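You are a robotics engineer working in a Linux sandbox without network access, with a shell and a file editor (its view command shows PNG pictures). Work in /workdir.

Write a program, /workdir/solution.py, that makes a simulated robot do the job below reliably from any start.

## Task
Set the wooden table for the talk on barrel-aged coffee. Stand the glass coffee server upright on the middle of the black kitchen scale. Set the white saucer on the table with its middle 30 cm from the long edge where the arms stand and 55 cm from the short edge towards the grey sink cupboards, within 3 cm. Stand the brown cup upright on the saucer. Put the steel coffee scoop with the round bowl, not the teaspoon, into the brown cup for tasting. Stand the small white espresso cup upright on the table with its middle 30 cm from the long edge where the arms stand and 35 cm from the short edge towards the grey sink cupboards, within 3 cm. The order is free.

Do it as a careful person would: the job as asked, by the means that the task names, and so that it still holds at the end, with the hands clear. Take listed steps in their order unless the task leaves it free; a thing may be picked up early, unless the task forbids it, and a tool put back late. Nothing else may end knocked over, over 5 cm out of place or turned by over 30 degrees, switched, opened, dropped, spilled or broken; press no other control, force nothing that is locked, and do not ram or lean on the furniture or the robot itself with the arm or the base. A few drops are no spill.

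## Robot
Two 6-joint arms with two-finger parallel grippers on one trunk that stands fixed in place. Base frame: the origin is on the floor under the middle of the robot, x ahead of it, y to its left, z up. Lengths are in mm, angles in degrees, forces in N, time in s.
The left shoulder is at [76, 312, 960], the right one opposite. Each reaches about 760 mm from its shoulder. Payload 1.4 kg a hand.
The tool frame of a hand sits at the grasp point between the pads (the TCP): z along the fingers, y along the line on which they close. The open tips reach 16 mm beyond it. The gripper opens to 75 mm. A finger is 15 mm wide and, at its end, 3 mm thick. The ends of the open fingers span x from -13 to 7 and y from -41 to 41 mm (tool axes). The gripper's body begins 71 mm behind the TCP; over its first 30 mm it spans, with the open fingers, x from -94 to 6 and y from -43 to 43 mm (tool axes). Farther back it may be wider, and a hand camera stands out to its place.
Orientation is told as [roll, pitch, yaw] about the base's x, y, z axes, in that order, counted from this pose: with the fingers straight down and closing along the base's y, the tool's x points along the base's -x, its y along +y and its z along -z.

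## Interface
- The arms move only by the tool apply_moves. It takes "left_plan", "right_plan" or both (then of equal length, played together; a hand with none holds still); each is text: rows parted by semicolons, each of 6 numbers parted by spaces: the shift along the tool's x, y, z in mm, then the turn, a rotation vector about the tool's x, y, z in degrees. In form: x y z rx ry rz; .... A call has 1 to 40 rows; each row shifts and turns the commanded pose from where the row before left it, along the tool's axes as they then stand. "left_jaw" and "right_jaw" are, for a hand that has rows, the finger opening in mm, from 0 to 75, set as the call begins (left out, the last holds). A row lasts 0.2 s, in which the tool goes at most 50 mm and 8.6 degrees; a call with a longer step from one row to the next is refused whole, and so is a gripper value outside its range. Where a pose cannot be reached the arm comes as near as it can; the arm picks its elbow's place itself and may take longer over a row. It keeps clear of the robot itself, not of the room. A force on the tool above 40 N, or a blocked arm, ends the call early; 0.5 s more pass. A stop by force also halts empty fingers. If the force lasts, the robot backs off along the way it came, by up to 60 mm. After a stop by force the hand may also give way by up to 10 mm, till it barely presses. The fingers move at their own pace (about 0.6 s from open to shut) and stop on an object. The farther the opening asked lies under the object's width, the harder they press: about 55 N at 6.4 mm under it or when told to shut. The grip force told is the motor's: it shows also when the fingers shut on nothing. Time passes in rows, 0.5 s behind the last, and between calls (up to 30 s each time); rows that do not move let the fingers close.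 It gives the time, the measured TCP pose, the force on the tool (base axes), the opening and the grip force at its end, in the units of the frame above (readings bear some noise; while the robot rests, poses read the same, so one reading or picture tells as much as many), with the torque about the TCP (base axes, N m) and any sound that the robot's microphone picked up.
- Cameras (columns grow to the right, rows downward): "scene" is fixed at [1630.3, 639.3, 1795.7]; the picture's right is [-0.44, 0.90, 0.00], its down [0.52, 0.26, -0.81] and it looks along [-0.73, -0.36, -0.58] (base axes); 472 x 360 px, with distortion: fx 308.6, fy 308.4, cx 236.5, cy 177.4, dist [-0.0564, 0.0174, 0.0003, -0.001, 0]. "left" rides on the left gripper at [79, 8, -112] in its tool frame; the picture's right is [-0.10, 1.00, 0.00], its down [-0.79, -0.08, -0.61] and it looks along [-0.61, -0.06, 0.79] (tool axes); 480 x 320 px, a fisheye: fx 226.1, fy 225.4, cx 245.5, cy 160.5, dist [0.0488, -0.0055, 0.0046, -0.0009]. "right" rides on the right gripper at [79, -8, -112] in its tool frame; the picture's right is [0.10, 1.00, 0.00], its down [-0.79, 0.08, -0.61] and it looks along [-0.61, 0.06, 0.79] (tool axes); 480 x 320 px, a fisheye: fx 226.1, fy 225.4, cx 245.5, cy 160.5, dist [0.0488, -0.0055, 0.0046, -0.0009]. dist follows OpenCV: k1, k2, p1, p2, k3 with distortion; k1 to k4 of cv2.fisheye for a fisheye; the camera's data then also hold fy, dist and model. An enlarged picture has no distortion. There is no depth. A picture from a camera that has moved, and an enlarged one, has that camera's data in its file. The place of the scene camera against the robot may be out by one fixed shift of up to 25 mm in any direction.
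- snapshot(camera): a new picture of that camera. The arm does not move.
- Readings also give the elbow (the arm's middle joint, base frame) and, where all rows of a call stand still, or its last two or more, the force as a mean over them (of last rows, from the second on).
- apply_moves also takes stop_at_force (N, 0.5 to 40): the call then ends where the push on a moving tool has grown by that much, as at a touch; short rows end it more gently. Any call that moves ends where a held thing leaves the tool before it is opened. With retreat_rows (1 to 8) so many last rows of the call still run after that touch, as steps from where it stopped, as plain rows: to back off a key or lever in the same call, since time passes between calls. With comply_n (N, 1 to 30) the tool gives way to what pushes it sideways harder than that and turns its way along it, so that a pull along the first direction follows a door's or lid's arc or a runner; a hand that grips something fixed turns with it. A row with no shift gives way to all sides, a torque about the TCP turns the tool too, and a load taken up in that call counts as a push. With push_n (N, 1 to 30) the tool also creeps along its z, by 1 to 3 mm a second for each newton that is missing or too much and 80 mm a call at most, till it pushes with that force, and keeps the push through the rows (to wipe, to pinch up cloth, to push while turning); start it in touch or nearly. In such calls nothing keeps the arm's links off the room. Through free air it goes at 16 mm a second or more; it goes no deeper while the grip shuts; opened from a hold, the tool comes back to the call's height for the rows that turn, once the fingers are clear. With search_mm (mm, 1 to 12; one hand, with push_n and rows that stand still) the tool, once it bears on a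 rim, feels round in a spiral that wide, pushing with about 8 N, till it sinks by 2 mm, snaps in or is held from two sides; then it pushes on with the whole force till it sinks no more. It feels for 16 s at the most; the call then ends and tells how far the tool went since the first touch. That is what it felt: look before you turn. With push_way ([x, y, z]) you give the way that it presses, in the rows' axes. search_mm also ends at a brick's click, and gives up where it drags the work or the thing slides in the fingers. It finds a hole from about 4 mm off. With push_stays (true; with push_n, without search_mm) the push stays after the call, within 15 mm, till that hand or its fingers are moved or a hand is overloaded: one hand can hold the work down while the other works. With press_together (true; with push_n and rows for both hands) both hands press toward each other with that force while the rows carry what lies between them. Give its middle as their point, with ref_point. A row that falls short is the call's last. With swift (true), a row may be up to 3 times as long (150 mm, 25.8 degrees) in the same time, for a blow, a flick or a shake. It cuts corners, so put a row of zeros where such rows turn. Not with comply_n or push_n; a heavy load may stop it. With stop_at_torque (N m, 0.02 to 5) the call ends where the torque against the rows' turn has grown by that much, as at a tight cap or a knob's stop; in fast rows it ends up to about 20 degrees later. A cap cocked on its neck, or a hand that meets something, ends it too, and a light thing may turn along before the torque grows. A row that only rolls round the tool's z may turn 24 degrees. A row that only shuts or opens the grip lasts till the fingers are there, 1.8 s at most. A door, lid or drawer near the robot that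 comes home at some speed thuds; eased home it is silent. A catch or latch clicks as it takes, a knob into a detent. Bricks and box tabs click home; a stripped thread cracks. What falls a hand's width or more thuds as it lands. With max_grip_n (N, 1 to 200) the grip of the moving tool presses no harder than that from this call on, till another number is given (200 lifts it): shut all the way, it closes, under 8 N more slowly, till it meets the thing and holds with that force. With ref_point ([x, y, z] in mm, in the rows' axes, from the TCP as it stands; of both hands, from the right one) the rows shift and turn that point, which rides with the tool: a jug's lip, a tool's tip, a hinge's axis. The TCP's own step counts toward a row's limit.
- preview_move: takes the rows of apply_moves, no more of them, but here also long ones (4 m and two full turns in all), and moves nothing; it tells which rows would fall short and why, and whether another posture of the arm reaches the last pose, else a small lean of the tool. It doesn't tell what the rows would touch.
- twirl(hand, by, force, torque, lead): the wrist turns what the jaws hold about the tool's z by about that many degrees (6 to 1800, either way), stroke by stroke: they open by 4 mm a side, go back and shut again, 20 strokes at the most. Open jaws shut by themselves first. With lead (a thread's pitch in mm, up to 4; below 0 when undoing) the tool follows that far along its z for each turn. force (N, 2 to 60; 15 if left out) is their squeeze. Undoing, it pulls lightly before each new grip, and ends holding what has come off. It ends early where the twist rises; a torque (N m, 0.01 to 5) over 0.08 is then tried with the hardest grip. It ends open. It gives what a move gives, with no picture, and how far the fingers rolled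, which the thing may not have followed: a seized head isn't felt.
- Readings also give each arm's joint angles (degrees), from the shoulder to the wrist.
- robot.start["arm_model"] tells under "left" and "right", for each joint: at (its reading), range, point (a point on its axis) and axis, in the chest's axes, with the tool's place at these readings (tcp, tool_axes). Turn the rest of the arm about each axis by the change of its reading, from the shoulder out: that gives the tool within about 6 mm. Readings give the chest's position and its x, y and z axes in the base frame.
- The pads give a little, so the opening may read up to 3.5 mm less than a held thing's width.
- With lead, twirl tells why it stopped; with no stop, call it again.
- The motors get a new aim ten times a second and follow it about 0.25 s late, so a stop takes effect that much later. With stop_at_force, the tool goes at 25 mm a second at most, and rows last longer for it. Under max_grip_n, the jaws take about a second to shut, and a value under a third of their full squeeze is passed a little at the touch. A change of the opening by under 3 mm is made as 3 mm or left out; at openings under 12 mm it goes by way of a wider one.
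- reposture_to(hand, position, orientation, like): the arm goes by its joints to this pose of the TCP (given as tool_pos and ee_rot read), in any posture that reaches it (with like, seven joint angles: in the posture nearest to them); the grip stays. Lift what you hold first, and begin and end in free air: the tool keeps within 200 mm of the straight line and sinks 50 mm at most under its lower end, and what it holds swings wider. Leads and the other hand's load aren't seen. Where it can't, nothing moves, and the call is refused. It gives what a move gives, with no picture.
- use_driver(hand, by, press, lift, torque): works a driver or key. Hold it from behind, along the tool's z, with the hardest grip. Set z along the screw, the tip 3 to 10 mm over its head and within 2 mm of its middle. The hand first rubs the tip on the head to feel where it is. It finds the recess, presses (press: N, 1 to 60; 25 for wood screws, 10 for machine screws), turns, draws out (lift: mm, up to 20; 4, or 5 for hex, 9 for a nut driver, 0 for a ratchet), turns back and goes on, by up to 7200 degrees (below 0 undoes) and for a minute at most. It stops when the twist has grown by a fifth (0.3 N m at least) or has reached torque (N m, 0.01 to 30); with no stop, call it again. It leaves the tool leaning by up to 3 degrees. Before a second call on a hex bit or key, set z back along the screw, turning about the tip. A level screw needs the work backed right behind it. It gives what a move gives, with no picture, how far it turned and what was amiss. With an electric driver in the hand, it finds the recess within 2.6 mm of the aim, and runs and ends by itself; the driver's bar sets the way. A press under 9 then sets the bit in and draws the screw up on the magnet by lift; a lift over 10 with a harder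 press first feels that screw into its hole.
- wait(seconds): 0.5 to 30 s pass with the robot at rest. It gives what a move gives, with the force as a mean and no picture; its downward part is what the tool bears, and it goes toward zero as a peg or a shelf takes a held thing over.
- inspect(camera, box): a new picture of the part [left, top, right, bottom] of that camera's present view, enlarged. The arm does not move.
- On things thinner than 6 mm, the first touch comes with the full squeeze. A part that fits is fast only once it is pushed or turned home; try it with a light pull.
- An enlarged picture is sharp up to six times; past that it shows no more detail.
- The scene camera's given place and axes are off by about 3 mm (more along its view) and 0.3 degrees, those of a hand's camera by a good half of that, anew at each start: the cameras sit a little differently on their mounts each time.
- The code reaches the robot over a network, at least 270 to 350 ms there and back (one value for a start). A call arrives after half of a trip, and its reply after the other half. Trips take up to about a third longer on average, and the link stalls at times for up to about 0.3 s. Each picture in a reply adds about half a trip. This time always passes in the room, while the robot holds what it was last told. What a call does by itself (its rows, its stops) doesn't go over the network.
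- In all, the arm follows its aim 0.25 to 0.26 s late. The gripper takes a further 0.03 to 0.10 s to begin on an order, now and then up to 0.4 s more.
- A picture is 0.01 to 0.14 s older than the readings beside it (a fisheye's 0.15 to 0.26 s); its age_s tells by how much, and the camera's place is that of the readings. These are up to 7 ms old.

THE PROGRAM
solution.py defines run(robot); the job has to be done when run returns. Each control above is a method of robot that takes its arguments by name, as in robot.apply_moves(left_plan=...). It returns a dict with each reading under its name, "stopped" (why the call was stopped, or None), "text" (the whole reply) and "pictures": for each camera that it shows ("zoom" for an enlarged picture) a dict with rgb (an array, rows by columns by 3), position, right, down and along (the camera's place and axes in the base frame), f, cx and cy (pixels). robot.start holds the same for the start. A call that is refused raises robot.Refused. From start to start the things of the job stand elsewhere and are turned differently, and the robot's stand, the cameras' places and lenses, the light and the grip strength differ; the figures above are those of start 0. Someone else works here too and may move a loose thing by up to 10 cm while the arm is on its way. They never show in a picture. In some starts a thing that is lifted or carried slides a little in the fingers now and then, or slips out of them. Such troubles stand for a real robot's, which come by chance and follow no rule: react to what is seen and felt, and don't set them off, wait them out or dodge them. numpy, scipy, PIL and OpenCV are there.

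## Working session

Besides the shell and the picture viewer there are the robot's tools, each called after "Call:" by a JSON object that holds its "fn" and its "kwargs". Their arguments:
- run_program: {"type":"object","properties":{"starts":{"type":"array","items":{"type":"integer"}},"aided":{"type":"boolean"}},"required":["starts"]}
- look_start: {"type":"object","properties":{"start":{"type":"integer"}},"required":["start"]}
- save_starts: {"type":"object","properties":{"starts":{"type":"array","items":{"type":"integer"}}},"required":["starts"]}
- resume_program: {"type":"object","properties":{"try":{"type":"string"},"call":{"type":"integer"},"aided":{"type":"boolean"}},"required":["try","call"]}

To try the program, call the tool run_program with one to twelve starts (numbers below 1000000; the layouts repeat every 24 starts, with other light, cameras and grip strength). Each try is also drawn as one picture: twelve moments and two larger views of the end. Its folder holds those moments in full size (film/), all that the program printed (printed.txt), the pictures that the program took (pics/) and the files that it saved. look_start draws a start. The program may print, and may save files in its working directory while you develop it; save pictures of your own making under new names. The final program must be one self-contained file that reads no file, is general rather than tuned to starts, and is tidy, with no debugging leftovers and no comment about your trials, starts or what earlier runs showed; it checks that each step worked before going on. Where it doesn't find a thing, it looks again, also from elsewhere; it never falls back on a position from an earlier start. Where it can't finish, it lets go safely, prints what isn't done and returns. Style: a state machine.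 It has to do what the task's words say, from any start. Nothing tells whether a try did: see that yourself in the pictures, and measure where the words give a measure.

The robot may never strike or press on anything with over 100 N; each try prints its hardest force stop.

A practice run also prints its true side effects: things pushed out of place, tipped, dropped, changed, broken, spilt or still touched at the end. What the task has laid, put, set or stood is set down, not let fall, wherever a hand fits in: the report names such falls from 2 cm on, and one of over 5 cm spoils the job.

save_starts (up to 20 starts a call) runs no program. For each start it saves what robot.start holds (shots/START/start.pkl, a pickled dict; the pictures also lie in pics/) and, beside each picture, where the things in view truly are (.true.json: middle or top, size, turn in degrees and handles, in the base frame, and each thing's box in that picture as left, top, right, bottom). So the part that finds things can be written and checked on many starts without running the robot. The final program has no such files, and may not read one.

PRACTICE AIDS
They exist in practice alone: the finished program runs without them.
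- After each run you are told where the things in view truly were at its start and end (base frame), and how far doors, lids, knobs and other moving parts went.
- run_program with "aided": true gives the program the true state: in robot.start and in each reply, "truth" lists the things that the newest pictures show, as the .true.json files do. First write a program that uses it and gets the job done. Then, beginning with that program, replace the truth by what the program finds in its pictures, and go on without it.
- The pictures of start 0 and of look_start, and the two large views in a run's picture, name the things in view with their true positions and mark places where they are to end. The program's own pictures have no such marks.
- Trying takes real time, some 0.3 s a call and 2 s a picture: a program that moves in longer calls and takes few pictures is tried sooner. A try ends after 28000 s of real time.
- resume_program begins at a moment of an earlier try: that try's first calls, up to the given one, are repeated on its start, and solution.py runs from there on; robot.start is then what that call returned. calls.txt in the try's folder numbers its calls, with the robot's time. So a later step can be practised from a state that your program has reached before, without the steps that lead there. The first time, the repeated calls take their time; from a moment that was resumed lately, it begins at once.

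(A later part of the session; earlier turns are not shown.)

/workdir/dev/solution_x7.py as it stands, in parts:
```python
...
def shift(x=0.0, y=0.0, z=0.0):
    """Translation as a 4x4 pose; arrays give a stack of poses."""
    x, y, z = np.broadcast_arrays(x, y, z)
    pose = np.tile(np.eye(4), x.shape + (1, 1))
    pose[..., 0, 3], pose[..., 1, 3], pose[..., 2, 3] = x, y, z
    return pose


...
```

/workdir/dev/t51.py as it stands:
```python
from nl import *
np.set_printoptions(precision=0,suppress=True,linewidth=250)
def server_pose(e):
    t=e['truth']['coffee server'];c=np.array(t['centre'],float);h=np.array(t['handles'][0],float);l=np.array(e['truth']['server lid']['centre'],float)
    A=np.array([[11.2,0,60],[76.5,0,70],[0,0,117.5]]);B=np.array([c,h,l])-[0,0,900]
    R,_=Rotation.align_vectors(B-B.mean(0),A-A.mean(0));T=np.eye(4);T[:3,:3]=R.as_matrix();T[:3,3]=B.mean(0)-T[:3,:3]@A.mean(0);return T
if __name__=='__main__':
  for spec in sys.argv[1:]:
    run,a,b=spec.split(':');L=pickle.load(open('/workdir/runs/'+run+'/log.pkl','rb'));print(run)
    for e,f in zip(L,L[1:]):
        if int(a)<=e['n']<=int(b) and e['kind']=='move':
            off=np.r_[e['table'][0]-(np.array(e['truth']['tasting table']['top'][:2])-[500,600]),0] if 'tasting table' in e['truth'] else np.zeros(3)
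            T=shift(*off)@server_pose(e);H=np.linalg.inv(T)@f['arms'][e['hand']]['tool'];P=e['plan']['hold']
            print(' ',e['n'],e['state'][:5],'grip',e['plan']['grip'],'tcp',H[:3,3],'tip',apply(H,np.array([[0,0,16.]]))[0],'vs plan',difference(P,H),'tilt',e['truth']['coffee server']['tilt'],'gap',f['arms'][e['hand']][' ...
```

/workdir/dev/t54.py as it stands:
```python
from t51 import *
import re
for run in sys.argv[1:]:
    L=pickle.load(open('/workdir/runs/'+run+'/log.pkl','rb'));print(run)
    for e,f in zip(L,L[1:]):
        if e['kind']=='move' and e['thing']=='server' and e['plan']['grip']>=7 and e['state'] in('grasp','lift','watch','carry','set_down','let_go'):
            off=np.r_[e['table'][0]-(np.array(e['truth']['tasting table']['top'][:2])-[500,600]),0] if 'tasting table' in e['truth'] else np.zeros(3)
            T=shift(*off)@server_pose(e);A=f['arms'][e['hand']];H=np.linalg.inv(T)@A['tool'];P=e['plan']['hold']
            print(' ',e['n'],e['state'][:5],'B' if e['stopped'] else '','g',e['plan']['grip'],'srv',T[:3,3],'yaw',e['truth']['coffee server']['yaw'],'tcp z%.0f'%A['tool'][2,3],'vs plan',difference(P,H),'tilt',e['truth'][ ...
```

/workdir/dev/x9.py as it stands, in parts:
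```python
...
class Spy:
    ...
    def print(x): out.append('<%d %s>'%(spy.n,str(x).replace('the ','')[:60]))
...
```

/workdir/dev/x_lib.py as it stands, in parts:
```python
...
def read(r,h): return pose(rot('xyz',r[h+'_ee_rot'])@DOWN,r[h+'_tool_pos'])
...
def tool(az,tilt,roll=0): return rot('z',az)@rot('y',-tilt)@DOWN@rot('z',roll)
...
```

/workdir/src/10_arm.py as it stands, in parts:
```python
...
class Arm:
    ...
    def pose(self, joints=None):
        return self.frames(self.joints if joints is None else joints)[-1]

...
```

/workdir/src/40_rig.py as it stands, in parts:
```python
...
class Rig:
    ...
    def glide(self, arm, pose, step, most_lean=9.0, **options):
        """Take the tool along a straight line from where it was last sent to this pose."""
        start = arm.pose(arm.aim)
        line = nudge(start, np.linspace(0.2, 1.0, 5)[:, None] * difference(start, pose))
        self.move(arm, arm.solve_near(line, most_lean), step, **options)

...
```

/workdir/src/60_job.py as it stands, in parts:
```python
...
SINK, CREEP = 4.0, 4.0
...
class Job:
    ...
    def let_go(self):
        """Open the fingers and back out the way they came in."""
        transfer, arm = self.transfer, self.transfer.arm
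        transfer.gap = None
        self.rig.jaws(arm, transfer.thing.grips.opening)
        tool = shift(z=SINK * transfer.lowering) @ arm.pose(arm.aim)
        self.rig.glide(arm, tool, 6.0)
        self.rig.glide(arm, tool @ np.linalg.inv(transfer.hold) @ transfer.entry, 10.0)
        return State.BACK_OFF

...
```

```bash
cd /workdir/dev; python t54.py 021_start47 | cut -c1-125 | tail -62
```

```text
021_start47
  124 grasp  g 19 srv [449. -70.  -0.] yaw 36.0 tcp z95 vs plan [  7. -66.  19.  -1.   0.  -9.] tilt 0 gap 25.8
  125 grasp  g 19 srv [449. -70.  -0.] yaw 36.0 tcp z98 vs plan [  7. -65.  22.  -0.   0.  -9.] tilt 0 gap 25.8
  126 grasp  g 19 srv [448. -69.  -0.] yaw 36.0 tcp z76 vs plan [  6. -15.   1.  -0.   0.  -8.] tilt 0 gap 25.8
  127 grasp  g 19 srv [450. -71.  -0.] yaw 37.0 tcp z76 vs plan [  5. -15.  -0.  -1.  -0.  -9.] tilt 0 gap 25.8
  128 grasp  g 19 srv [450. -71.  -0.] yaw 37.0 tcp z76 vs plan [  5. -15.  -0.  -1.  -0.  -9.] tilt 0 gap 25.8
  131 grasp  g 19 srv [455. -68.   5.] yaw 30.0 tcp z74 vs plan [  7. -17.  -1.   6.  -5.  -4.] tilt 7 gap 11.0
  132 grasp  g 19 srv [455. -68.   5.] yaw 30.0 tcp z74 vs plan [  7. -17.  -1.   6.  -5.  -4.] tilt 7 gap 11.0
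  133 lift B g 19 srv [457. -71.   5.] yaw 31.0 tcp z75 vs plan [  8. -16.   0.   5.  -5.  -3.] tilt 7 gap 11.0
  134 lift  g 19 srv [457. -71.   5.] yaw 31.0 tcp z75 vs plan [  7. -16.   1.   5.  -5.  -3.] tilt 7 gap 11.0
  135 lift  g 19 srv [457. -71.   5.] yaw 31.0 tcp z75 vs plan [  7. -16.   1.   5.  -5.  -3.] tilt 7 gap 11.0
  136 lift  g 19 srv [457. -71.   5.] yaw 31.0 tcp z76 vs plan [  6. -16.   2.   5.  -5.  -3.] tilt 7 gap 11.0
  137 lift  g 19 srv [458. -72.   8.] yaw 31.0 tcp z80 vs plan [  5. -16.   3.   6.  -5.  -3.] tilt 6 gap 11.0
  138 lift  g 19 srv [458. -73.   8.] yaw 30.0 tcp z79 vs plan [  5. -15.   2.   5.  -4.  -3.] tilt 6 gap 11.0
  139 lift  g 19 srv [457. -75.   5.] yaw 28.0 tcp z78 vs plan [  4. -16.   3.   5.  -5.  -3.] tilt 7 gap 11.0
  140 lift  g 19 srv [457. -74.   6.] yaw 26.0 tcp z80 vs plan [  4. -16.   3.   5.  -4.  -3.] tilt 7 gap 11.0
  141 lift  g 19 srv [459. -73.  25.] yaw 26.0 tcp z98 vs plan [  4. -16.   3.   5.  -4.  -2.] tilt 7 gap 11.0
  144 watch  g 19 srv [457. -69.  24.] yaw 26.0 tcp z96 vs plan [  4. -16.   2.   6.  -4.  -3.] tilt 7 gap 11.0
  145 carry  g 19 srv [461. -66.  25.] yaw 26.0 tcp z96 vs plan [  4. -16.   3.   6.  -5.  -3.] tilt 7 gap 11.0
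  146 carry  g 19 srv [481. -61.  33.] yaw 25.0 tcp z103 vs plan [  5. -15.   1.   5.  -4.  -3.] tilt 7 gap 11.0
  147 carry  g 19 srv [500. -52.  39.] yaw 22.0 tcp z109 vs plan [  5. -15.   2.   5.  -4.  -3.] tilt 7 gap 11.0
  148 carry  g 19 srv [516. -45.  50.] yaw 20.0 tcp z119 vs plan [  5. -15.   1.   5.  -4.  -3.] tilt 7 gap 11.0
  149 carry  g 19 srv [522. -42.  57.] yaw 19.0 tcp z127 vs plan [  4. -16.   1.   5.  -4.  -3.] tilt 7 gap 11.0
  152 watch  g 19 srv [522. -43.  49.] yaw 19.0 tcp z119 vs plan [  5. -15.  -0.   5.  -4.  -2.] tilt 7 gap 11.0
  153 carry  g 19 srv [534. -37.  51.] yaw 18.0 tcp z122 vs plan [  5. -16.   1.   5.  -4.  -3.] tilt 7 gap 11.0
  154 carry  g 19 srv [553. -26.  51.] yaw 15.0 tcp z120 vs plan [  5. -15.   1.   5.  -5.  -3.] tilt 7 gap 11.0
  155 carry  g 19 srv [568. -15.  52.] yaw 13.0 tcp z122 vs plan [  5. -15.  -0.   5.  -3.  -2.] tilt 7 gap 11.0
  156 carry  g 19 srv [577.  -6.  52.] yaw 11.0 tcp z121 vs plan [  4. -16.  -0.   5.  -4.  -3.] tilt 7 gap 11.0
  159 watch  g 19 srv [576.  -5.  51.] yaw 11.0 tcp z120 vs plan [  5. -15.  -0.   5.  -4.  -3.] tilt 7 gap 11.0
  160 carry  g 19 srv [584.   1.  50.] yaw 9.0 tcp z119 vs plan [  5. -16.  -1.   5.  -4.  -3.] tilt 7 gap 11.0
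  161 carry  g 19 srv [599.  18.  50.] yaw 7.0 tcp z119 vs plan [  6. -14.  -1.   5.  -4.  -3.] tilt 6 gap 11.0
  162 carry  g 19 srv [609.  34.  51.] yaw 5.0 tcp z119 vs plan [  5. -15.  -2.   5.  -4.  -4.] tilt 7 gap 11.0
  163 carry  g 19 srv [614.  46.  51.] yaw 4.0 tcp z119 vs plan [  5. -16.  -2.   5.  -4.  -4.] tilt 7 gap 11.0
  166 carry  g 19 srv [619.  54.  51.] yaw 2.0 tcp z119 vs plan [  6. -16.  -2.   5.  -4.  -4.] tilt 6 gap 11.0
  167 carry  g 19 srv [626.  72.  51.] yaw 0.0 tcp z119 vs plan [  6. -15.  -3.   5.  -3.  -4.] tilt 7 gap 11.0
  168 carry  g 19 srv [634.  87.  52.] yaw -2.0 tcp z118 vs plan [  6. -15.  -3.   4.  -4.  -3.] tilt 7 gap 11.0
  169 carry  g 19 srv [638.  97.  52.] yaw -3.0 tcp z119 vs plan [  6. -16.  -3.   5.  -4.  -4.] tilt 7 gap 11.0
  171 carry  g 19 srv [638.  99.  52.] yaw -3.0 tcp z119 vs plan [  6. -15.  -3.   5.  -3.  -3.] tilt 7 gap 11.0
  172 carry  g 19 srv [642. 107.  52.] yaw -5.0 tcp z119 vs plan [  6. -15.  -3.   5.  -4.  -3.] tilt 7 gap 11.0
  174 set_d  g 19 srv [643. 107.  52.] yaw -5.0 tcp z118 vs plan [  5. -15.  -2.   5.  -4.  -3.] tilt 7 gap 11.0
  175 set_d  g 19 srv [641. 108.  32.] yaw -5.0 tcp z101 vs plan [  5. -15.  -1.   5.  -4.  -3.] tilt 6 gap 11.0
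  176 set_d  g 19 srv [643. 107.  23.] yaw -5.0 tcp z91 vs plan [  6. -14.  -1.   5.  -4.  -3.] tilt 6 gap 11.0
  177 set_d  g 19 srv [644. 105.  23.] yaw -5.0 tcp z90 vs plan [  6. -14.  -2.   5.  -4.  -3.] tilt 7 gap 11.0
  178 set_d  g 19 srv [635. 108.  22.] yaw -4.0 tcp z88 vs plan [  6. -15.  -5.   5.  -4.  -3.] tilt 5 gap 11.0
  179 let_g  g 19 srv [633. 106.  18.] yaw 2.0 tcp z91 vs plan [  7. -20.  -3.  -1.  -0. -10.] tilt 0 gap 26.2
  180 let_g  g 19 srv [633. 106.  18.] yaw 2.0 tcp z91 vs plan [  7. -20.  -3.  -1.  -0. -10.] tilt 0 gap 26.2
  181 let_g  g 19 srv [633. 106.  18.] yaw 2.0 tcp z97 vs plan [  6. -20.   4.  -1.   0.  -9.] tilt 0 gap 26.2
  182 let_g  g 19 srv [633. 106.  18.] yaw 2.0 tcp z120 vs plan [  9. -71.  27.  -1.   1. -10.] tilt 0 gap 26.2
```

```bash
cd /workdir; python3 - <<'E'
s=open('src/60_job.py').read()
old='''        tool = shift(z=SINK * transfer.lowering) @ arm.pose(arm.aim)
        self.rig.glide(arm, tool, 6.0)
'''
new='''        tool = arm.pose(arm.aim)
        if transfer.lowering:
            tool[2, 3] = (transfer.goal @ transfer.hold)[2, 3]
        self.rig.glide(arm, tool, 6.0)
'''
assert old in s
s=s.replace(old,new).replace('"""Open the fingers and back out the way they came in."""','"""Open the fingers, go to the height at which the thing stands free, and back out the way they came in."""')
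open('src/60_job.py','w').write(s)
E
diff -r src src_old4; cat src/20_pics.py
```

```text
diff -r src/60_job.py src_old4/60_job.py
329c329
<         """Open the fingers, go to the height at which the thing stands free, and back out the way they came in."""
---
>         """Open the fingers and back out the way they came in."""
333,335c333
<         tool = arm.pose(arm.aim)
<         if transfer.lowering:
<             tool[2, 3] = (transfer.goal @ transfer.hold)[2, 3]
---
>         tool = shift(z=SINK * transfer.lowering) @ arm.pose(arm.aim)
# ---------------------------------------------------------------- pictures and the table

def camera_pose(shot):
    pose = shift(*(np.array(shot["position"]) - [0.0, 0.0, TABLE_HEIGHT]))
    pose[:3, :3] = Rotation.from_matrix(np.array([shot["right"], shot["down"], shot["along"]]).T).as_matrix()
    return pose


def blur(image, width):
    return cv2.GaussianBlur(image, (0, 0), width)


def band_pass(image, mask, fine, coarse):
    """Detail between two blur widths, from the masked pixels alone."""
    weight = mask.astype(np.float32)
    low = [blur(image * weight, width) / (blur(weight, width) + 1e-4) for width in (fine, coarse)]
    return (low[0] - low[1]) * weight


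def shrink(mask, pixels):
    return cv2.erode(mask.astype(np.uint8), np.ones((2 * pixels + 1,) * 2), borderValue=0) > 0


class Picture:
    """A picture with its camera's pose, split into the channels that the searches use."""

    def __init__(self, shot, pose):
        self.shot, self.pose = shot, pose
        red, green, blue = np.moveaxis(blur(shot["rgb"].astype(np.float32), 0.7), -1, 0)
        warmth = (red - blue) / (red + blue + 20.0)
        warm = (warmth > 0.18) & (green > 0.55 * red) & (green < 0.97 * red) & (red > 50.0)
        usual = np.median(warmth[warm]) if warm.sum() > 500 else 0.45
        self.wood = shrink(warm & (warmth > 0.55 * usual), 2)
        self.channels = {
            "plain": 1.0 - warmth / usual,
            "light": np.log(0.3 * red + 0.7 * green + 8.0),
            "white": np.log(blue + 15.0),
        }
        self.channels["dark"] = -self.channels["light"]
        self.channels["warm"] = -self.channels["plain"]
        self.channels["cool"] = blue - red
        self.visible = np.ones(red.shape, np.float32)

    def project(self, points, pose=None):
        pose = self.pose if pose is None else pose
        x, y, z = np.moveaxis(((points - pose[:3, 3]) @ pose[:3, :3]).astype(np.float32), -1, 0)
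        shot, radius = self.shot, np.hypot(x, y) + 1e-6
        if shot.get("model") == "fisheye":
            angle = np.minimum(np.arctan2(radius, z), 1.5)
            scale = angle * np.polyval(np.r_[shot["dist"][::-1], 1.0], angle ** 2) / radius
        else:
            scale = 1.0 / np.maximum(z, 1.0)
            if "dist" in shot:
                scale = scale * np.polyval(np.r_[shot["dist"][1::-1], 1.0], np.minimum(radius * scale, 1.5) ** 2)
        return np.stack([shot["cx"] + shot["f"] * x * scale,
                         shot["cy"] + shot.get("fy", shot["f"]) * y * scale], -1).astype(np.float32)

    @staticmethod
    def sample(image, pixels):
        """Values of the image at an (n, m, 2) array of pixels, zero outside it."""
        return cv2.remap(image.astype(np.float32, copy=False), pixels, None, cv2.INTER_LINEAR)

    def range_of(self, points):
        return norm(points - self.pose[:3, 3])

    def shows(self, point, radius):
        """Whether some of a ball may lie within the picture."""
        pixel, margin = self.project(point), radius * self.shot["f"] / self.range_of(point)
        return bool((pixel > -margin).all() and (pixel < margin + np.array(self.visible.shape[::-1])).all())

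    def without(self, bodies):
        """This picture with the outlines of convex bodies, given as (points, margin), left out of all searches."""
        picture = copy.copy(self)
        picture.visible = self.visible.copy()
        for points, margin in bodies:
            points = points[(points - self.pose[:3, 3]) @ self.pose[:3, 2] > 0.0]
            if len(points):
                hull = cv2.convexHull(np.clip(self.project(points), -4000, 4000).astype(np.int32))
                width = 5.0 + 2.0 * margin * self.shot["f"] / self.range_of(points.mean(0))
                cv2.fillConvexPoly(picture.visible, hull, 0.0)
                cv2.polylines(picture.visible, [hull], True, 0.0, int(min(width, 1000.0)))
        return picture


class Table:
    """The table top: where its edges are, and a map of its grain as the scene camera sees it."""

    CELL = 2.0

    def __init__(self, overview):
        self.camera = overview.pose
        self.corner = self.rough_corner(overview)
        self.fit_edges([overview])

    @staticmethod
    def rough_corner(picture):
        """The corner with the least x and y, as the best fit of the top's outline to the wood."""
        cell, origin, border = 10.0, np.array([0.0, -1400.0]), 5
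        x, y = np.meshgrid(np.arange(0.0, 1800.0, cell), np.arange(0.0, 2800.0, cell), indexing="ij")
        pixels = picture.project(np.stack([x + origin[0], y + origin[1], 0 * x], -1))
        votes = picture.sample(2.0 * picture.wood - 1.0, pixels)
        outline = np.pad(np.ones((TABLE_SIZE / cell).astype(int), np.float32), border, constant_values=-1.0)
        fit = cv2.matchTemplate(votes, outline, cv2.TM_CCORR)
        return origin + (np.array(np.unravel_index(fit.argmax(), fit.shape)) + border) * cell

    def outline(self):
        """Points of the table's outline as the scene camera sees it, and their outward directions."""
        points, normals = [], []
        for axis, far in itertools.product((0, 1), (0, 1)):
            normal = np.eye(3)[axis] * (2 * far - 1)
            edge = np.zeros((60, 3))
            edge[:, axis] = self.corner[axis] + far * TABLE_SIZE[axis]
            edge[:, 1 - axis] = self.corner[1 - axis] + np.linspace(0.06, 0.94, 60) * TABLE_SIZE[1 - axis]
            edge[:, 2] = -TABLE_THICKNESS if (self.camera[:3, 3] - edge[0]) @ normal > 0 else 0.0
            points.append(edge)
            normals.append(np.tile(normal, (60, 1)))
        return np.concatenate(points), np.concatenate(normals)

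    def edge_misses(self, picture, points, normals, reach):
        """How far outside the points the wood ends in this picture, and where that is plain to see."""
        offsets = np.arange(-reach - 8.0, reach + 8.1, 0.5)
        pixels = picture.project(points[:, None] + offsets[:, None] * normals[:, None], self.camera)
        plain, cool = (picture.sample(picture.channels[name], pixels) for name in ("plain", "cool"))
        rough = cv2.blur(np.gradient(plain, axis=1), (9, 1))[:, 16:-16].argmax(1) + 16
        window = np.arange(len(points))[:, None], rough[:, None] + np.arange(-16, 17)
        plain, rise = plain[window], np.gradient(cool, axis=1)[window].clip(0.0) ** 2 + 1e-9
        good = (picture.sample(picture.visible, pixels).min(1) > 0.99) & (plain[:, 0] < 0.45)
        return (rise * offsets[window[1]]).sum(1) / rise.sum(1), good & (plain[:, -1] - plain[:, 0] > 0.3)

    def fit_edges(self, pictures):
        """Correct the scene camera's height and axes, and the table's place, by the table's outline."""
        given = camera_pose(pictures[0].shot)
        sureness = np.diag(1.0 / np.array([200.0, 200.0, 5.0, 0.07, 0.07, 0.2]) ** 2)
        for reach in (40.0, 25.0, 12.0, 8.0):
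            points, normals = self.outline()
            ray = points - self.camera[:3, 3]
            slope = normals - np.outer((normals * ray).sum(1) / ray[:, 2], [0.0, 0.0, 1.0])
            slope = np.tile(np.hstack([slope, np.radians(np.cross(ray, slope))]), (len(pictures), 1))
            miss, good = np.hstack([self.edge_misses(picture, points, normals, reach) for picture in pictures])
            weight = good * np.repeat([min(1.0, picture.shot["f"] / 1000.0) for picture in pictures], len(points))
            change = np.zeros(6)
            for width in (20.0, 10.0, 5.0, 3.0, 2.0, 2.0):
                trusted = slope.T * weight / (1.0 + ((miss + slope @ change) / width) ** 2) ** 2
                change = -np.linalg.solve(trusted @ slope + sureness,
                                          trusted @ miss + sureness @ difference(given, self.camera))
            self.corner = self.corner - change[:2]
            self.camera = nudge(self.camera, np.r_[0.0, 0.0, change[2:]])
        for picture in pictures:
            picture.pose = self.camera

    def point(self, from_long_edge, from_short_edge):
        """Measured from the edge where the arms stand and the edge at their right, by the sink."""
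        return self.corner + [from_long_edge, from_short_edge]

    def margin(self, points):
        """How far points lie inside the table's edges."""
        inside = points[..., :2] - self.corner
        return np.minimum(inside, TABLE_SIZE - inside).min(-1)

    def start_map(self):
        x, y = np.meshgrid(*[np.arange(6.0, size - 5.0, self.CELL) for size in TABLE_SIZE], indexing="ij")
        self.cells = np.stack([x + self.corner[0], y + self.corner[1], 0 * x], -1)
        self.grain = np.zeros(x.shape, np.float32)
        self.mapped = np.zeros(x.shape, np.float32)

    @staticmethod
    def from_above(picture, cells, pose=None):
        """Brightness of the table at these cells, and where the picture shows bare wood."""
        pixels = picture.project(cells, pose)
        return picture.sample(picture.channels["light"], pixels), picture.sample(picture.wood, pixels) > 0.99

    def add_to_map(self, picture):
        light, bare = self.from_above(picture, self.cells)
        self.mapped += bare
        self.grain += (band_pass(light, bare, 0.3, 12.0) - self.grain) * bare / np.maximum(self.mapped, 1.0)

    def locate(self, picture):
        """True pose of a hand camera and its covariance, by the grain; None if unsure."""
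        eye = picture.pose[:3, 3]
        near = norm(self.cells[..., :2] - eye[:2]) < np.clip(2.3 * eye[2], 240.0, 450.0)
        if near.sum() < 2000:
            return None
        window = np.ix_(near.any(1), near.any(0))
        cells, grain, near = self.cells[window], self.grain[window], near[window]
        usable = near & (self.mapped[window] > 0)
        fits = [self.align(picture, pose, cells, grain, usable)
                for pose in self.guesses(picture, cells, grain, usable)]
        match, pose, information = max(fits, key=lambda fit: fit[0])
        if match < 0.6:
            return None
        spread = np.linalg.inv(information + 1e-6 * np.eye(6))
        return (pose, spread) if np.diag(spread)[:3].max() < 2.0 ** 2 else None

    def guesses(self, picture, cells, grain, usable):
        """The camera poses near the expected one whose view correlates best with the map."""
        turns, pad = (-6.0, -3.0, 0.0, 3.0, 6.0), 12
        known = np.pad(np.clip(band_pass(grain, usable, 2.0, 10.0)[::2, ::2], -0.06, 0.06), pad)
        found = []
        for spin in itertools.product(turns, repeat=3):
            light, bare = self.from_above(picture, cells[::2, ::2], nudge(picture.pose, (0.0, 0.0, 0.0) + spin))
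            seen = np.clip(band_pass(light, bare, 1.0, 5.0), -0.06, 0.06)
            energy = cv2.matchTemplate(known ** 2, bare.astype(np.float32), cv2.TM_CCORR).clip(0.0) + 0.01
            match = cv2.matchTemplate(known, seen, cv2.TM_CCORR) / np.sqrt(energy * ((seen ** 2).sum() + 0.01))
            offset = (np.array(np.unravel_index(match.argmax(), match.shape)) - pad) * 2 * self.CELL
            found.append((match.max(), np.r_[offset, 0.0, spin]))
        found.sort(key=lambda guess: -guess[0])
        return [nudge(picture.pose, change) for _, change in found[:3]]

    def align(self, picture, pose, cells, grain, usable):
        """Gauss-Newton fit of the camera pose to the map: correlation, pose, information matrix."""
        sureness = np.diag(1.0 / np.array([15.0, 15.0, 10.0, 4.0, 4.0, 4.0]) ** 2)
        for fine, coarse in [(3.0, 12.0)] * 4 + [(1.2, 8.0)] * 8:
            light, bare = self.from_above(picture, cells, pose)
            inner = shrink(bare & usable, 2)
            if inner.sum() < 1000:
                return 0.0, pose, None
            seen, known = (band_pass(image, bare & usable, fine, coarse) for image in (light, grain))
            seen *= np.median(abs(known[inner])) / (np.median(abs(seen[inner])) + 1e-6)
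            along_x, along_y = (slope[inner] for slope in np.gradient((seen + known) / 2, self.CELL))
            seen, known, ray = seen[inner], known[inner], cells[inner] - pose[:3, 3]
            slope = np.stack([along_x, along_y, -(along_x * ray[:, 0] + along_y * ray[:, 1]) / ray[:, 2]], -1)
            slope = np.hstack([slope, np.radians(np.cross(ray, slope))])
            noise = 1.5 * np.median(abs(seen - known)) + 1e-4
            weight = 1.0 / (1.0 + ((seen - known) / (2 * noise)) ** 2) / (25.0 * (noise * fine) ** 2)
            information = (slope.T * weight) @ slope
            pull = (slope.T * weight) @ (seen - known) + sureness @ difference(pose, picture.pose)
            pose = nudge(pose, 1.3 * np.linalg.solve(information + sureness, pull))
        match = (weight * seen) @ known / np.sqrt((weight * seen) @ seen * ((weight * known) @ known) + 1e-9)
        return match, pose, information
```

```bash
cd /workdir && cat src/*.py > solution.py && python3 -c "import solution; print('ok')" && wc solution.py && ls && ls runs 2>/dev/null | tail -5
```

```text
ok
 1759 10309 87656 solution.py
dev
pics
runs
shots
solution.py
src
src_old1
src_old2
src_old3
src_old4
start0
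022_start44
022_start61
023_start44
023_start58
023_start61
```

```bash
cd /workdir && cat src/00_head.py src/10_arm.py src/20_pics.py
```

```text
"""Set the table for the coffee talk.

The work is done in the table frame: x, y as in the robot's base frame, z above the table top,
in mm and degrees.  The scene camera is fitted to the table's edges and maps the wood grain.
The hand cameras find their true place on that map, which corrects the soft arms' readings.
A state machine then moves one thing at a time and checks each step by sight and by feel.
"""
import contextlib
import copy
import itertools
from dataclasses import dataclass, field, replace
from enum import Enum

import cv2
import numpy as np
from scipy.ndimage import maximum_filter1d
from scipy.spatial.transform import Rotation

TABLE_HEIGHT = 900.0
TABLE_SIZE = np.array([1000.0, 1200.0])
TABLE_THICKNESS = 40.0
HANDS = ("left", "right")


# ---------------------------------------------------------------- geometry

def shift(x=0.0, y=0.0, z=0.0):
    """Translation as a 4x4 pose; arrays give a stack of poses."""
    x, y, z = np.broadcast_arrays(x, y, z)
    pose = np.tile(np.eye(4), x.shape + (1, 1))
    pose[..., 0, 3], pose[..., 1, 3], pose[..., 2, 3] = x, y, z
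    return pose


def turn(axis, degrees):
    """Rotation about "x", "y" or "z" as a 4x4 pose; an array gives a stack of poses."""
    angle = np.radians(degrees)
    i, j = {"x": (1, 2), "y": (2, 0), "z": (0, 1)}[axis]
    pose = np.tile(np.eye(4), np.shape(angle) + (1, 1))
    pose[..., i, i] = pose[..., j, j] = np.cos(angle)
    pose[..., j, i] = np.sin(angle)
    pose[..., i, j] = -np.sin(angle)
    return pose


def apply(pose, points):
    """Points (m, 3) under a pose or a stack of poses."""
    return points @ np.swapaxes(pose[..., :3, :3], -1, -2) + pose[..., None, :3, 3]


def nudge(pose, change):
    """The pose shifted by change[:3] and turned about itself by change[3:], in table axes."""
    change = np.asarray(change, float)
    moved = np.array(np.broadcast_to(pose, change.shape[:-1] + (4, 4)))
    moved[..., :3, :3] = Rotation.from_rotvec(change[..., 3:], degrees=True).as_matrix() @ pose[:3, :3]
    moved[..., :3, 3] += change[..., :3]
    return moved


def difference(start, end):
    """The change with which nudge() leads from start to end."""
    spin = Rotation.from_matrix(end[..., :3, :3] @ np.swapaxes(start[..., :3, :3], -1, -2))
    return np.concatenate([end[..., :3, 3] - start[..., :3, 3], spin.as_rotvec(degrees=True)], -1)


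def norm(vectors):
    return np.linalg.norm(vectors, axis=-1)


def wrap(degrees):
    return (degrees + 180.0) % 360.0 - 180.0


def heading(vector):
    return np.degrees(np.arctan2(vector[..., 1], vector[..., 0]))


def grid(*axes):
    """All combinations of the values, one flat array for each axis."""
    return [values.ravel() for values in np.meshgrid(*axes, indexing="ij")]


def ring(radius, height, angles):
    angles = np.radians(angles)
    return np.stack([radius * np.cos(angles), radius * np.sin(angles), np.full(len(angles), height)], -1)


DOWN = turn("y", 180.0)


# ---------------------------------------------------------------- the arms

UPPER_ARM, FOREARM, FOREARM_RISE, WRIST = 264.0, 245.0, 60.0, 74.0
TOOL_OFFSET = np.array([44.0, 0.0, 166.3])
JOINT_LOW = np.array([-147.0, -87.0, -70.0, -87.0, -87.0, -117.0])
JOINT_HIGH = np.array([147.0, 117.0, 84.0, 87.0, 87.0, 117.0])
STIFFNESS = np.array([80.0, 100.0, 90.0, 10.0, 10.0, 10.0])
ERROR_SPREAD = np.array([1.0, 1.0, 1.0, 3.0, 3.0, 4.0, 15.0, 15.0, 5.0])
NO_LOAD = np.zeros(4)


def link_frames(side, joints):
    """Frames of shoulder, elbow, wrist pitch, wrist yaw and tool; side is 1 left, -1 right."""
    q = np.moveaxis(joints, -1, 0)
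    shoulder = shift(60.0, 300.0 * side, 960.0 - TABLE_HEIGHT) @ turn("z", q[0]) @ shift(20.0) @ turn("y", q[1])
    elbow = shoulder @ shift(z=UPPER_ARM) @ turn("y", q[2])
    pitch = elbow @ shift(FOREARM, 0.0, FOREARM_RISE) @ turn("y", q[3])
    yaw = pitch @ shift(WRIST) @ turn("z", q[4])
    tool = yaw @ turn("x", q[5]) @ turn("y", 90.0) @ shift(*TOOL_OFFSET)
    return shoulder, elbow, pitch, yaw, tool


def solve_joints(side, tool):
    """Joint angles for tool poses; the elbow is stretched where the arm is too short."""
    wrist = tool[..., :3, 3] - tool[..., :3, :3] @ TOOL_OFFSET - [60.0, 300.0 * side, 960.0 - TABLE_HEIGHT]
    swing = heading(wrist)
    rest = turn("z", -swing) @ tool @ turn("y", -90.0)
    pitch = np.arctan2(-rest[..., 2, 0], rest[..., 0, 0])
    yaw = np.arcsin(np.clip(rest[..., 1, 0], -1.0, 1.0))
    roll = np.arctan2(-rest[..., 1, 2], rest[..., 1, 1])
    out = norm(wrist[..., :2]) - 20.0 - WRIST * np.cos(pitch)
    up = wrist[..., 2] + WRIST * np.sin(pitch)
    span, lower = np.hypot(out, up), np.hypot(FOREARM, FOREARM_RISE)
    bend = np.arccos(np.minimum((UPPER_ARM ** 2 + span ** 2 - lower ** 2) / (2 * UPPER_ARM * span), 1.0))
    lean = np.arctan2(out, up) - bend
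    slope = np.arctan2(FOREARM_RISE, FOREARM) - np.arctan2(up - UPPER_ARM * np.cos(lean), out - UPPER_ARM * np.sin(lean))
    return np.stack([swing, *np.degrees([lean, slope - lean, pitch - slope, yaw, roll])], -1)


def gripper_parts(gap):
    """Points on the edges of the two fingers and of the gripper's body, in the tool frame."""
    finger = np.array([(x, gap / 2 + y, z) for xs, thickness, z in (((-8.0, 7.0), 3.5, 17.0), ((-90.0, 7.0), 24.0, -58.0),
                                                                    ((-90.0, 7.0), 24.0, -71.0))
                       for x in xs for y in (0.0, thickness)])
    body = np.stack(grid([-94.0, 6.0], [-50.0, 50.0], [-62.0, -125.0]), -1)
    return [np.linspace(corners[:, None], corners[None], 8).reshape(-1, 3)
            for corners in (finger, finger * [1, -1, 1], body)]


class Arm:
    """One arm: its readings, its commanded pose, and how its true pose differs from the readings."""

    def __init__(self, robot, hand):
        self.hand = hand
        self.side = 1.0 if hand == "left" else -1.0
        self.take_readings(robot.start)
        self.start_afresh()
        self.mount = np.linalg.inv(self.read_pose) @ camera_pose(robot.start["pictures"][hand])
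        self.error = np.zeros(9)
        self.sightings = []
        self.sags_far = False

    def start_afresh(self):
        """Take the measured pose for the commanded one."""
        self.command, self.aim = self.read_pose, self.joints
        self.bias, self.load = np.zeros(6), NO_LOAD

    def take_readings(self, reply):
        roll, pitch, yaw = reply[f"{self.hand}_ee_rot"]
        place = np.array(reply[f"{self.hand}_tool_pos"]) - [0.0, 0.0, TABLE_HEIGHT]
        self.read_pose = shift(*place) @ turn("z", yaw) @ turn("y", pitch) @ turn("x", roll) @ DOWN
        self.readings = list(reply[f"{self.hand}_joint angles"])
        q, side = self.readings, self.side
        self.joints = np.array([-side * q[0], q[1], q[3] - 90.0, q[4], side * (q[5] - 90.0), -side * q[6]])
        self.gap = reply[f"{self.hand}_finger_gap"]

    def joints_of(self, shot):
        """The joint readings that belong to a picture of the hand camera."""
        return solve_joints(self.side, camera_pose(shot) @ np.linalg.inv(self.mount))

    def frames(self, joints, error=None):
        """True link frames at these joint readings."""
        error = self.error if error is None else error
        return [shift(*error[6:]) @ frame for frame in link_frames(self.side, joints + error[:6])]

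    def pose(self, joints=None):
        return self.frames(self.joints if joints is None else joints)[-1]

    def solve(self, pose):
        """Joint readings at which the tool truly has this pose."""
        return solve_joints(self.side, shift(*-self.error[6:]) @ pose) - self.error[:6]

    def solve_near(self, pose, most_lean=9.0):
        """Like solve, but the tool leans forward where the wrist cannot bend further down."""
        joints, leaned, lean = self.solve(pose), np.array(pose), 0.0
        for _ in range(3):
            lean = np.clip(lean + 0.8 * (joints[..., 3] - JOINT_HIGH[3] + 3.0), 0.0, most_lean)
            if not np.any(lean):
                break
            swing = joints[..., 0]
            leaned[..., :3, :3] = (turn("z", swing) @ turn("y", -lean) @ turn("z", -swing) @ pose)[..., :3, :3]
            joints = self.solve(leaned)
        return joints

    def learn(self, joints, camera, spread):
        """Fit the joint and base errors to all measured poses of the hand camera, trusting outliers less."""
        floor = np.diag(np.array([1.0, 1.0, 1.0, 0.2, 0.2, 0.2]) ** 2)
        self.sightings.append((joints, camera, np.linalg.inv(4.0 * spread + floor)))
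        joints, cameras, sureness = (np.array(values) for values in zip(*self.sightings))
        for tolerance in (1000.0, 100.0, 30.0, 10.0, 10.0, 10.0):
            poses = [self.frames(joints, self.error + step)[-1] @ self.mount
                     for step in np.vstack([np.zeros(9), 0.1 * np.eye(9)])]
            slope = np.stack([difference(poses[0], moved) for moved in poses[1:]], -1) / 0.1
            miss = difference(poses[0], cameras)
            weight = 1.0 / (1.0 + np.einsum("ni,nij,nj->n", miss, sureness, miss) / tolerance)
            trusted = np.einsum("n,nik,nij->nkj", weight, slope, sureness)
            self.error = self.error + np.linalg.solve(
                np.einsum("nkj,njl->kl", trusted, slope) + np.diag(ERROR_SPREAD ** -2.0),
                np.einsum("nkj,nj->k", trusted, miss) - self.error / ERROR_SPREAD ** 2)

    def sag(self, joints, loads):
        """What the joints give under loads: weight times its centre (x, y, z, 1) in the tool frame."""
        heights = link_frames(self.side, joints[:, None] + 0.1 * np.vstack([np.zeros(6), np.eye(6)]))[-1][..., 2, :]
        energy = np.einsum("nki,ni->nk", heights, loads) / 1000.0
        return np.degrees((energy[:, 1:] - energy[:, :1]) / np.radians(0.1) / STIFFNESS)

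    def command_rows(self, path):
        """Rows for apply_moves through these joint angles; the commanded pose moves on to their end."""
        rows = []
        for pose in link_frames(self.side, path)[-1]:
            step = np.round(difference(np.eye(4), np.linalg.inv(self.command) @ pose), 2)
            rows.append(" ".join(f"{value:.2f}" for value in step))
            self.command = self.command @ nudge(np.eye(4), step)
        return ";".join(rows)


def pace(side, waypoints, step):
    """Joint angles for each row along the waypoints, at most step mm apart, easing in and out."""
    knots = np.arange(len(waypoints))
    fine = np.linspace(0, knots[-1], 24 * knots[-1] + 1)
    joints = np.stack([np.interp(fine, knots, values) for values in waypoints.T], -1)
    poses = link_frames(side, joints)[-1]
    change = difference(poses[:-1], poses[1:])
    length = np.r_[0.0, np.cumsum(np.maximum(norm(change[:, :3]), 5.7 * norm(change[:, 3:])) + 1e-6)]
    speeds = np.ones(1)
    while speeds.sum() * step < length[-1]:
        count = np.arange(len(speeds) + 1)
        speeds = np.minimum(1.0, 0.4 * (1 + np.minimum(count, count[::-1])))
    along = np.cumsum(speeds) / speeds.sum() * length[-1]
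    return np.stack([np.interp(along, length, values) for values in joints.T], -1)


# ---------------------------------------------------------------- pictures and the table

def camera_pose(shot):
    pose = shift(*(np.array(shot["position"]) - [0.0, 0.0, TABLE_HEIGHT]))
    pose[:3, :3] = Rotation.from_matrix(np.array([shot["right"], shot["down"], shot["along"]]).T).as_matrix()
    return pose


def blur(image, width):
    return cv2.GaussianBlur(image, (0, 0), width)


def band_pass(image, mask, fine, coarse):
    """Detail between two blur widths, from the masked pixels alone."""
    weight = mask.astype(np.float32)
    low = [blur(image * weight, width) / (blur(weight, width) + 1e-4) for width in (fine, coarse)]
    return (low[0] - low[1]) * weight


def shrink(mask, pixels):
    return cv2.erode(mask.astype(np.uint8), np.ones((2 * pixels + 1,) * 2), borderValue=0) > 0


class Picture:
    """A picture with its camera's pose, split into the channels that the searches use."""

    def __init__(self, shot, pose):
        self.shot, self.pose = shot, pose
        red, green, blue = np.moveaxis(blur(shot["rgb"].astype(np.float32), 0.7), -1, 0)
        warmth = (red - blue) / (red + blue + 20.0)
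        warm = (warmth > 0.18) & (green > 0.55 * red) & (green < 0.97 * red) & (red > 50.0)
        usual = np.median(warmth[warm]) if warm.sum() > 500 else 0.45
        self.wood = shrink(warm & (warmth > 0.55 * usual), 2)
        self.channels = {
            "plain": 1.0 - warmth / usual,
            "light": np.log(0.3 * red + 0.7 * green + 8.0),
            "white": np.log(blue + 15.0),
        }
        self.channels["dark"] = -self.channels["light"]
        self.channels["warm"] = -self.channels["plain"]
        self.channels["cool"] = blue - red
        self.visible = np.ones(red.shape, np.float32)

    def project(self, points, pose=None):
        pose = self.pose if pose is None else pose
        x, y, z = np.moveaxis(((points - pose[:3, 3]) @ pose[:3, :3]).astype(np.float32), -1, 0)
        shot, radius = self.shot, np.hypot(x, y) + 1e-6
        if shot.get("model") == "fisheye":
            angle = np.minimum(np.arctan2(radius, z), 1.5)
            scale = angle * np.polyval(np.r_[shot["dist"][::-1], 1.0], angle ** 2) / radius
        else:
            scale = 1.0 / np.maximum(z, 1.0)
            if "dist" in shot:
                scale = scale * np.polyval(np.r_[shot["dist"][1::-1], 1.0], np.minimum(radius * scale, 1.5) ** 2)
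        return np.stack([shot["cx"] + shot["f"] * x * scale,
                         shot["cy"] + shot.get("fy", shot["f"]) * y * scale], -1).astype(np.float32)

    @staticmethod
    def sample(image, pixels):
        """Values of the image at an (n, m, 2) array of pixels, zero outside it."""
        return cv2.remap(image.astype(np.float32, copy=False), pixels, None, cv2.INTER_LINEAR)

    def range_of(self, points):
        return norm(points - self.pose[:3, 3])

    def shows(self, point, radius):
        """Whether some of a ball may lie within the picture."""
        pixel, margin = self.project(point), radius * self.shot["f"] / self.range_of(point)
        return bool((pixel > -margin).all() and (pixel < margin + np.array(self.visible.shape[::-1])).all())

    def without(self, bodies):
        """This picture with the outlines of convex bodies, given as (points, margin), left out of all searches."""
        picture = copy.copy(self)
        picture.visible = self.visible.copy()
        for points, margin in bodies:
            points = points[(points - self.pose[:3, 3]) @ self.pose[:3, 2] > 0.0]
            if len(points):
                hull = cv2.convexHull(np.clip(self.project(points), -4000, 4000).astype(np.int32))
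                width = 5.0 + 2.0 * margin * self.shot["f"] / self.range_of(points.mean(0))
                cv2.fillConvexPoly(picture.visible, hull, 0.0)
                cv2.polylines(picture.visible, [hull], True, 0.0, int(min(width, 1000.0)))
        return picture


class Table:
    """The table top: where its edges are, and a map of its grain as the scene camera sees it."""

    CELL = 2.0

    def __init__(self, overview):
        self.camera = overview.pose
        self.corner = self.rough_corner(overview)
        self.fit_edges([overview])

    @staticmethod
    def rough_corner(picture):
        """The corner with the least x and y, as the best fit of the top's outline to the wood."""
        cell, origin, border = 10.0, np.array([0.0, -1400.0]), 5
        x, y = np.meshgrid(np.arange(0.0, 1800.0, cell), np.arange(0.0, 2800.0, cell), indexing="ij")
        pixels = picture.project(np.stack([x + origin[0], y + origin[1], 0 * x], -1))
        votes = picture.sample(2.0 * picture.wood - 1.0, pixels)
        outline = np.pad(np.ones((TABLE_SIZE / cell).astype(int), np.float32), border, constant_values=-1.0)
        fit = cv2.matchTemplate(votes, outline, cv2.TM_CCORR)
        return origin + (np.array(np.unravel_index(fit.argmax(), fit.shape)) + border) * cell

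    def outline(self):
        """Points of the table's outline as the scene camera sees it, and their outward directions."""
        points, normals = [], []
        for axis, far in itertools.product((0, 1), (0, 1)):
            normal = np.eye(3)[axis] * (2 * far - 1)
            edge = np.zeros((60, 3))
            edge[:, axis] = self.corner[axis] + far * TABLE_SIZE[axis]
            edge[:, 1 - axis] = self.corner[1 - axis] + np.linspace(0.06, 0.94, 60) * TABLE_SIZE[1 - axis]
            edge[:, 2] = -TABLE_THICKNESS if (self.camera[:3, 3] - edge[0]) @ normal > 0 else 0.0
            points.append(edge)
            normals.append(np.tile(normal, (60, 1)))
        return np.concatenate(points), np.concatenate(normals)

    def edge_misses(self, picture, points, normals, reach):
        """How far outside the points the wood ends in this picture, and where that is plain to see."""
        offsets = np.arange(-reach - 8.0, reach + 8.1, 0.5)
        pixels = picture.project(points[:, None] + offsets[:, None] * normals[:, None], self.camera)
        plain, cool = (picture.sample(picture.channels[name], pixels) for name in ("plain", "cool"))
        rough = cv2.blur(np.gradient(plain, axis=1), (9, 1))[:, 16:-16].argmax(1) + 16
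        window = np.arange(len(points))[:, None], rough[:, None] + np.arange(-16, 17)
        plain, rise = plain[window], np.gradient(cool, axis=1)[window].clip(0.0) ** 2 + 1e-9
        good = (picture.sample(picture.visible, pixels).min(1) > 0.99) & (plain[:, 0] < 0.45)
        return (rise * offsets[window[1]]).sum(1) / rise.sum(1), good & (plain[:, -1] - plain[:, 0] > 0.3)

    def fit_edges(self, pictures):
        """Correct the scene camera's height and axes, and the table's place, by the table's outline."""
        given = camera_pose(pictures[0].shot)
        sureness = np.diag(1.0 / np.array([200.0, 200.0, 5.0, 0.07, 0.07, 0.2]) ** 2)
        for reach in (40.0, 25.0, 12.0, 8.0):
            points, normals = self.outline()
            ray = points - self.camera[:3, 3]
            slope = normals - np.outer((normals * ray).sum(1) / ray[:, 2], [0.0, 0.0, 1.0])
            slope = np.tile(np.hstack([slope, np.radians(np.cross(ray, slope))]), (len(pictures), 1))
            miss, good = np.hstack([self.edge_misses(picture, points, normals, reach) for picture in pictures])
            weight = good * np.repeat([min(1.0, picture.shot["f"] / 1000.0) for picture in pictures], len(points))
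            change = np.zeros(6)
            for width in (20.0, 10.0, 5.0, 3.0, 2.0, 2.0):
                trusted = slope.T * weight / (1.0 + ((miss + slope @ change) / width) ** 2) ** 2
                change = -np.linalg.solve(trusted @ slope + sureness,
                                          trusted @ miss + sureness @ difference(given, self.camera))
            self.corner = self.corner - change[:2]
            self.camera = nudge(self.camera, np.r_[0.0, 0.0, change[2:]])
        for picture in pictures:
            picture.pose = self.camera

    def point(self, from_long_edge, from_short_edge):
        """Measured from the edge where the arms stand and the edge at their right, by the sink."""
        return self.corner + [from_long_edge, from_short_edge]

    def margin(self, points):
        """How far points lie inside the table's edges."""
        inside = points[..., :2] - self.corner
        return np.minimum(inside, TABLE_SIZE - inside).min(-1)

    def start_map(self):
        x, y = np.meshgrid(*[np.arange(6.0, size - 5.0, self.CELL) for size in TABLE_SIZE], indexing="ij")
        self.cells = np.stack([x + self.corner[0], y + self.corner[1], 0 * x], -1)
        self.grain = np.zeros(x.shape, np.float32)
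        self.mapped = np.zeros(x.shape, np.float32)

    @staticmethod
    def from_above(picture, cells, pose=None):
        """Brightness of the table at these cells, and where the picture shows bare wood."""
        pixels = picture.project(cells, pose)
        return picture.sample(picture.channels["light"], pixels), picture.sample(picture.wood, pixels) > 0.99

    def add_to_map(self, picture):
        light, bare = self.from_above(picture, self.cells)
        self.mapped += bare
        self.grain += (band_pass(light, bare, 0.3, 12.0) - self.grain) * bare / np.maximum(self.mapped, 1.0)

    def locate(self, picture):
        """True pose of a hand camera and its covariance, by the grain; None if unsure."""
        eye = picture.pose[:3, 3]
        near = norm(self.cells[..., :2] - eye[:2]) < np.clip(2.3 * eye[2], 240.0, 450.0)
        if near.sum() < 2000:
            return None
        window = np.ix_(near.any(1), near.any(0))
        cells, grain, near = self.cells[window], self.grain[window], near[window]
        usable = near & (self.mapped[window] > 0)
        fits = [self.align(picture, pose, cells, grain, usable)
                for pose in self.guesses(picture, cells, grain, usable)]
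        match, pose, information = max(fits, key=lambda fit: fit[0])
        if match < 0.6:
            return None
        spread = np.linalg.inv(information + 1e-6 * np.eye(6))
        return (pose, spread) if np.diag(spread)[:3].max() < 2.0 ** 2 else None

    def guesses(self, picture, cells, grain, usable):
        """The camera poses near the expected one whose view correlates best with the map."""
        turns, pad = (-6.0, -3.0, 0.0, 3.0, 6.0), 12
        known = np.pad(np.clip(band_pass(grain, usable, 2.0, 10.0)[::2, ::2], -0.06, 0.06), pad)
        found = []
        for spin in itertools.product(turns, repeat=3):
            light, bare = self.from_above(picture, cells[::2, ::2], nudge(picture.pose, (0.0, 0.0, 0.0) + spin))
            seen = np.clip(band_pass(light, bare, 1.0, 5.0), -0.06, 0.06)
            energy = cv2.matchTemplate(known ** 2, bare.astype(np.float32), cv2.TM_CCORR).clip(0.0) + 0.01
            match = cv2.matchTemplate(known, seen, cv2.TM_CCORR) / np.sqrt(energy * ((seen ** 2).sum() + 0.01))
            offset = (np.array(np.unravel_index(match.argmax(), match.shape)) - pad) * 2 * self.CELL
            found.append((match.max(), np.r_[offset, 0.0, spin]))
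        found.sort(key=lambda guess: -guess[0])
        return [nudge(picture.pose, change) for _, change in found[:3]]

    def align(self, picture, pose, cells, grain, usable):
        """Gauss-Newton fit of the camera pose to the map: correlation, pose, information matrix."""
        sureness = np.diag(1.0 / np.array([15.0, 15.0, 10.0, 4.0, 4.0, 4.0]) ** 2)
        for fine, coarse in [(3.0, 12.0)] * 4 + [(1.2, 8.0)] * 8:
            light, bare = self.from_above(picture, cells, pose)
            inner = shrink(bare & usable, 2)
            if inner.sum() < 1000:
                return 0.0, pose, None
            seen, known = (band_pass(image, bare & usable, fine, coarse) for image in (light, grain))
            seen *= np.median(abs(known[inner])) / (np.median(abs(seen[inner])) + 1e-6)
            along_x, along_y = (slope[inner] for slope in np.gradient((seen + known) / 2, self.CELL))
            seen, known, ray = seen[inner], known[inner], cells[inner] - pose[:3, 3]
            slope = np.stack([along_x, along_y, -(along_x * ray[:, 0] + along_y * ray[:, 1]) / ray[:, 2]], -1)
            slope = np.hstack([slope, np.radians(np.cross(ray, slope))])
            noise = 1.5 * np.median(abs(seen - known)) + 1e-4
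            weight = 1.0 / (1.0 + ((seen - known) / (2 * noise)) ** 2) / (25.0 * (noise * fine) ** 2)
            information = (slope.T * weight) @ slope
            pull = (slope.T * weight) @ (seen - known) + sureness @ difference(pose, picture.pose)
            pose = nudge(pose, 1.3 * np.linalg.solve(information + sureness, pull))
        match = (weight * seen) @ known / np.sqrt((weight * seen) @ seen * ((weight * known) @ known) + 1e-9)
        return match, pose, information
```

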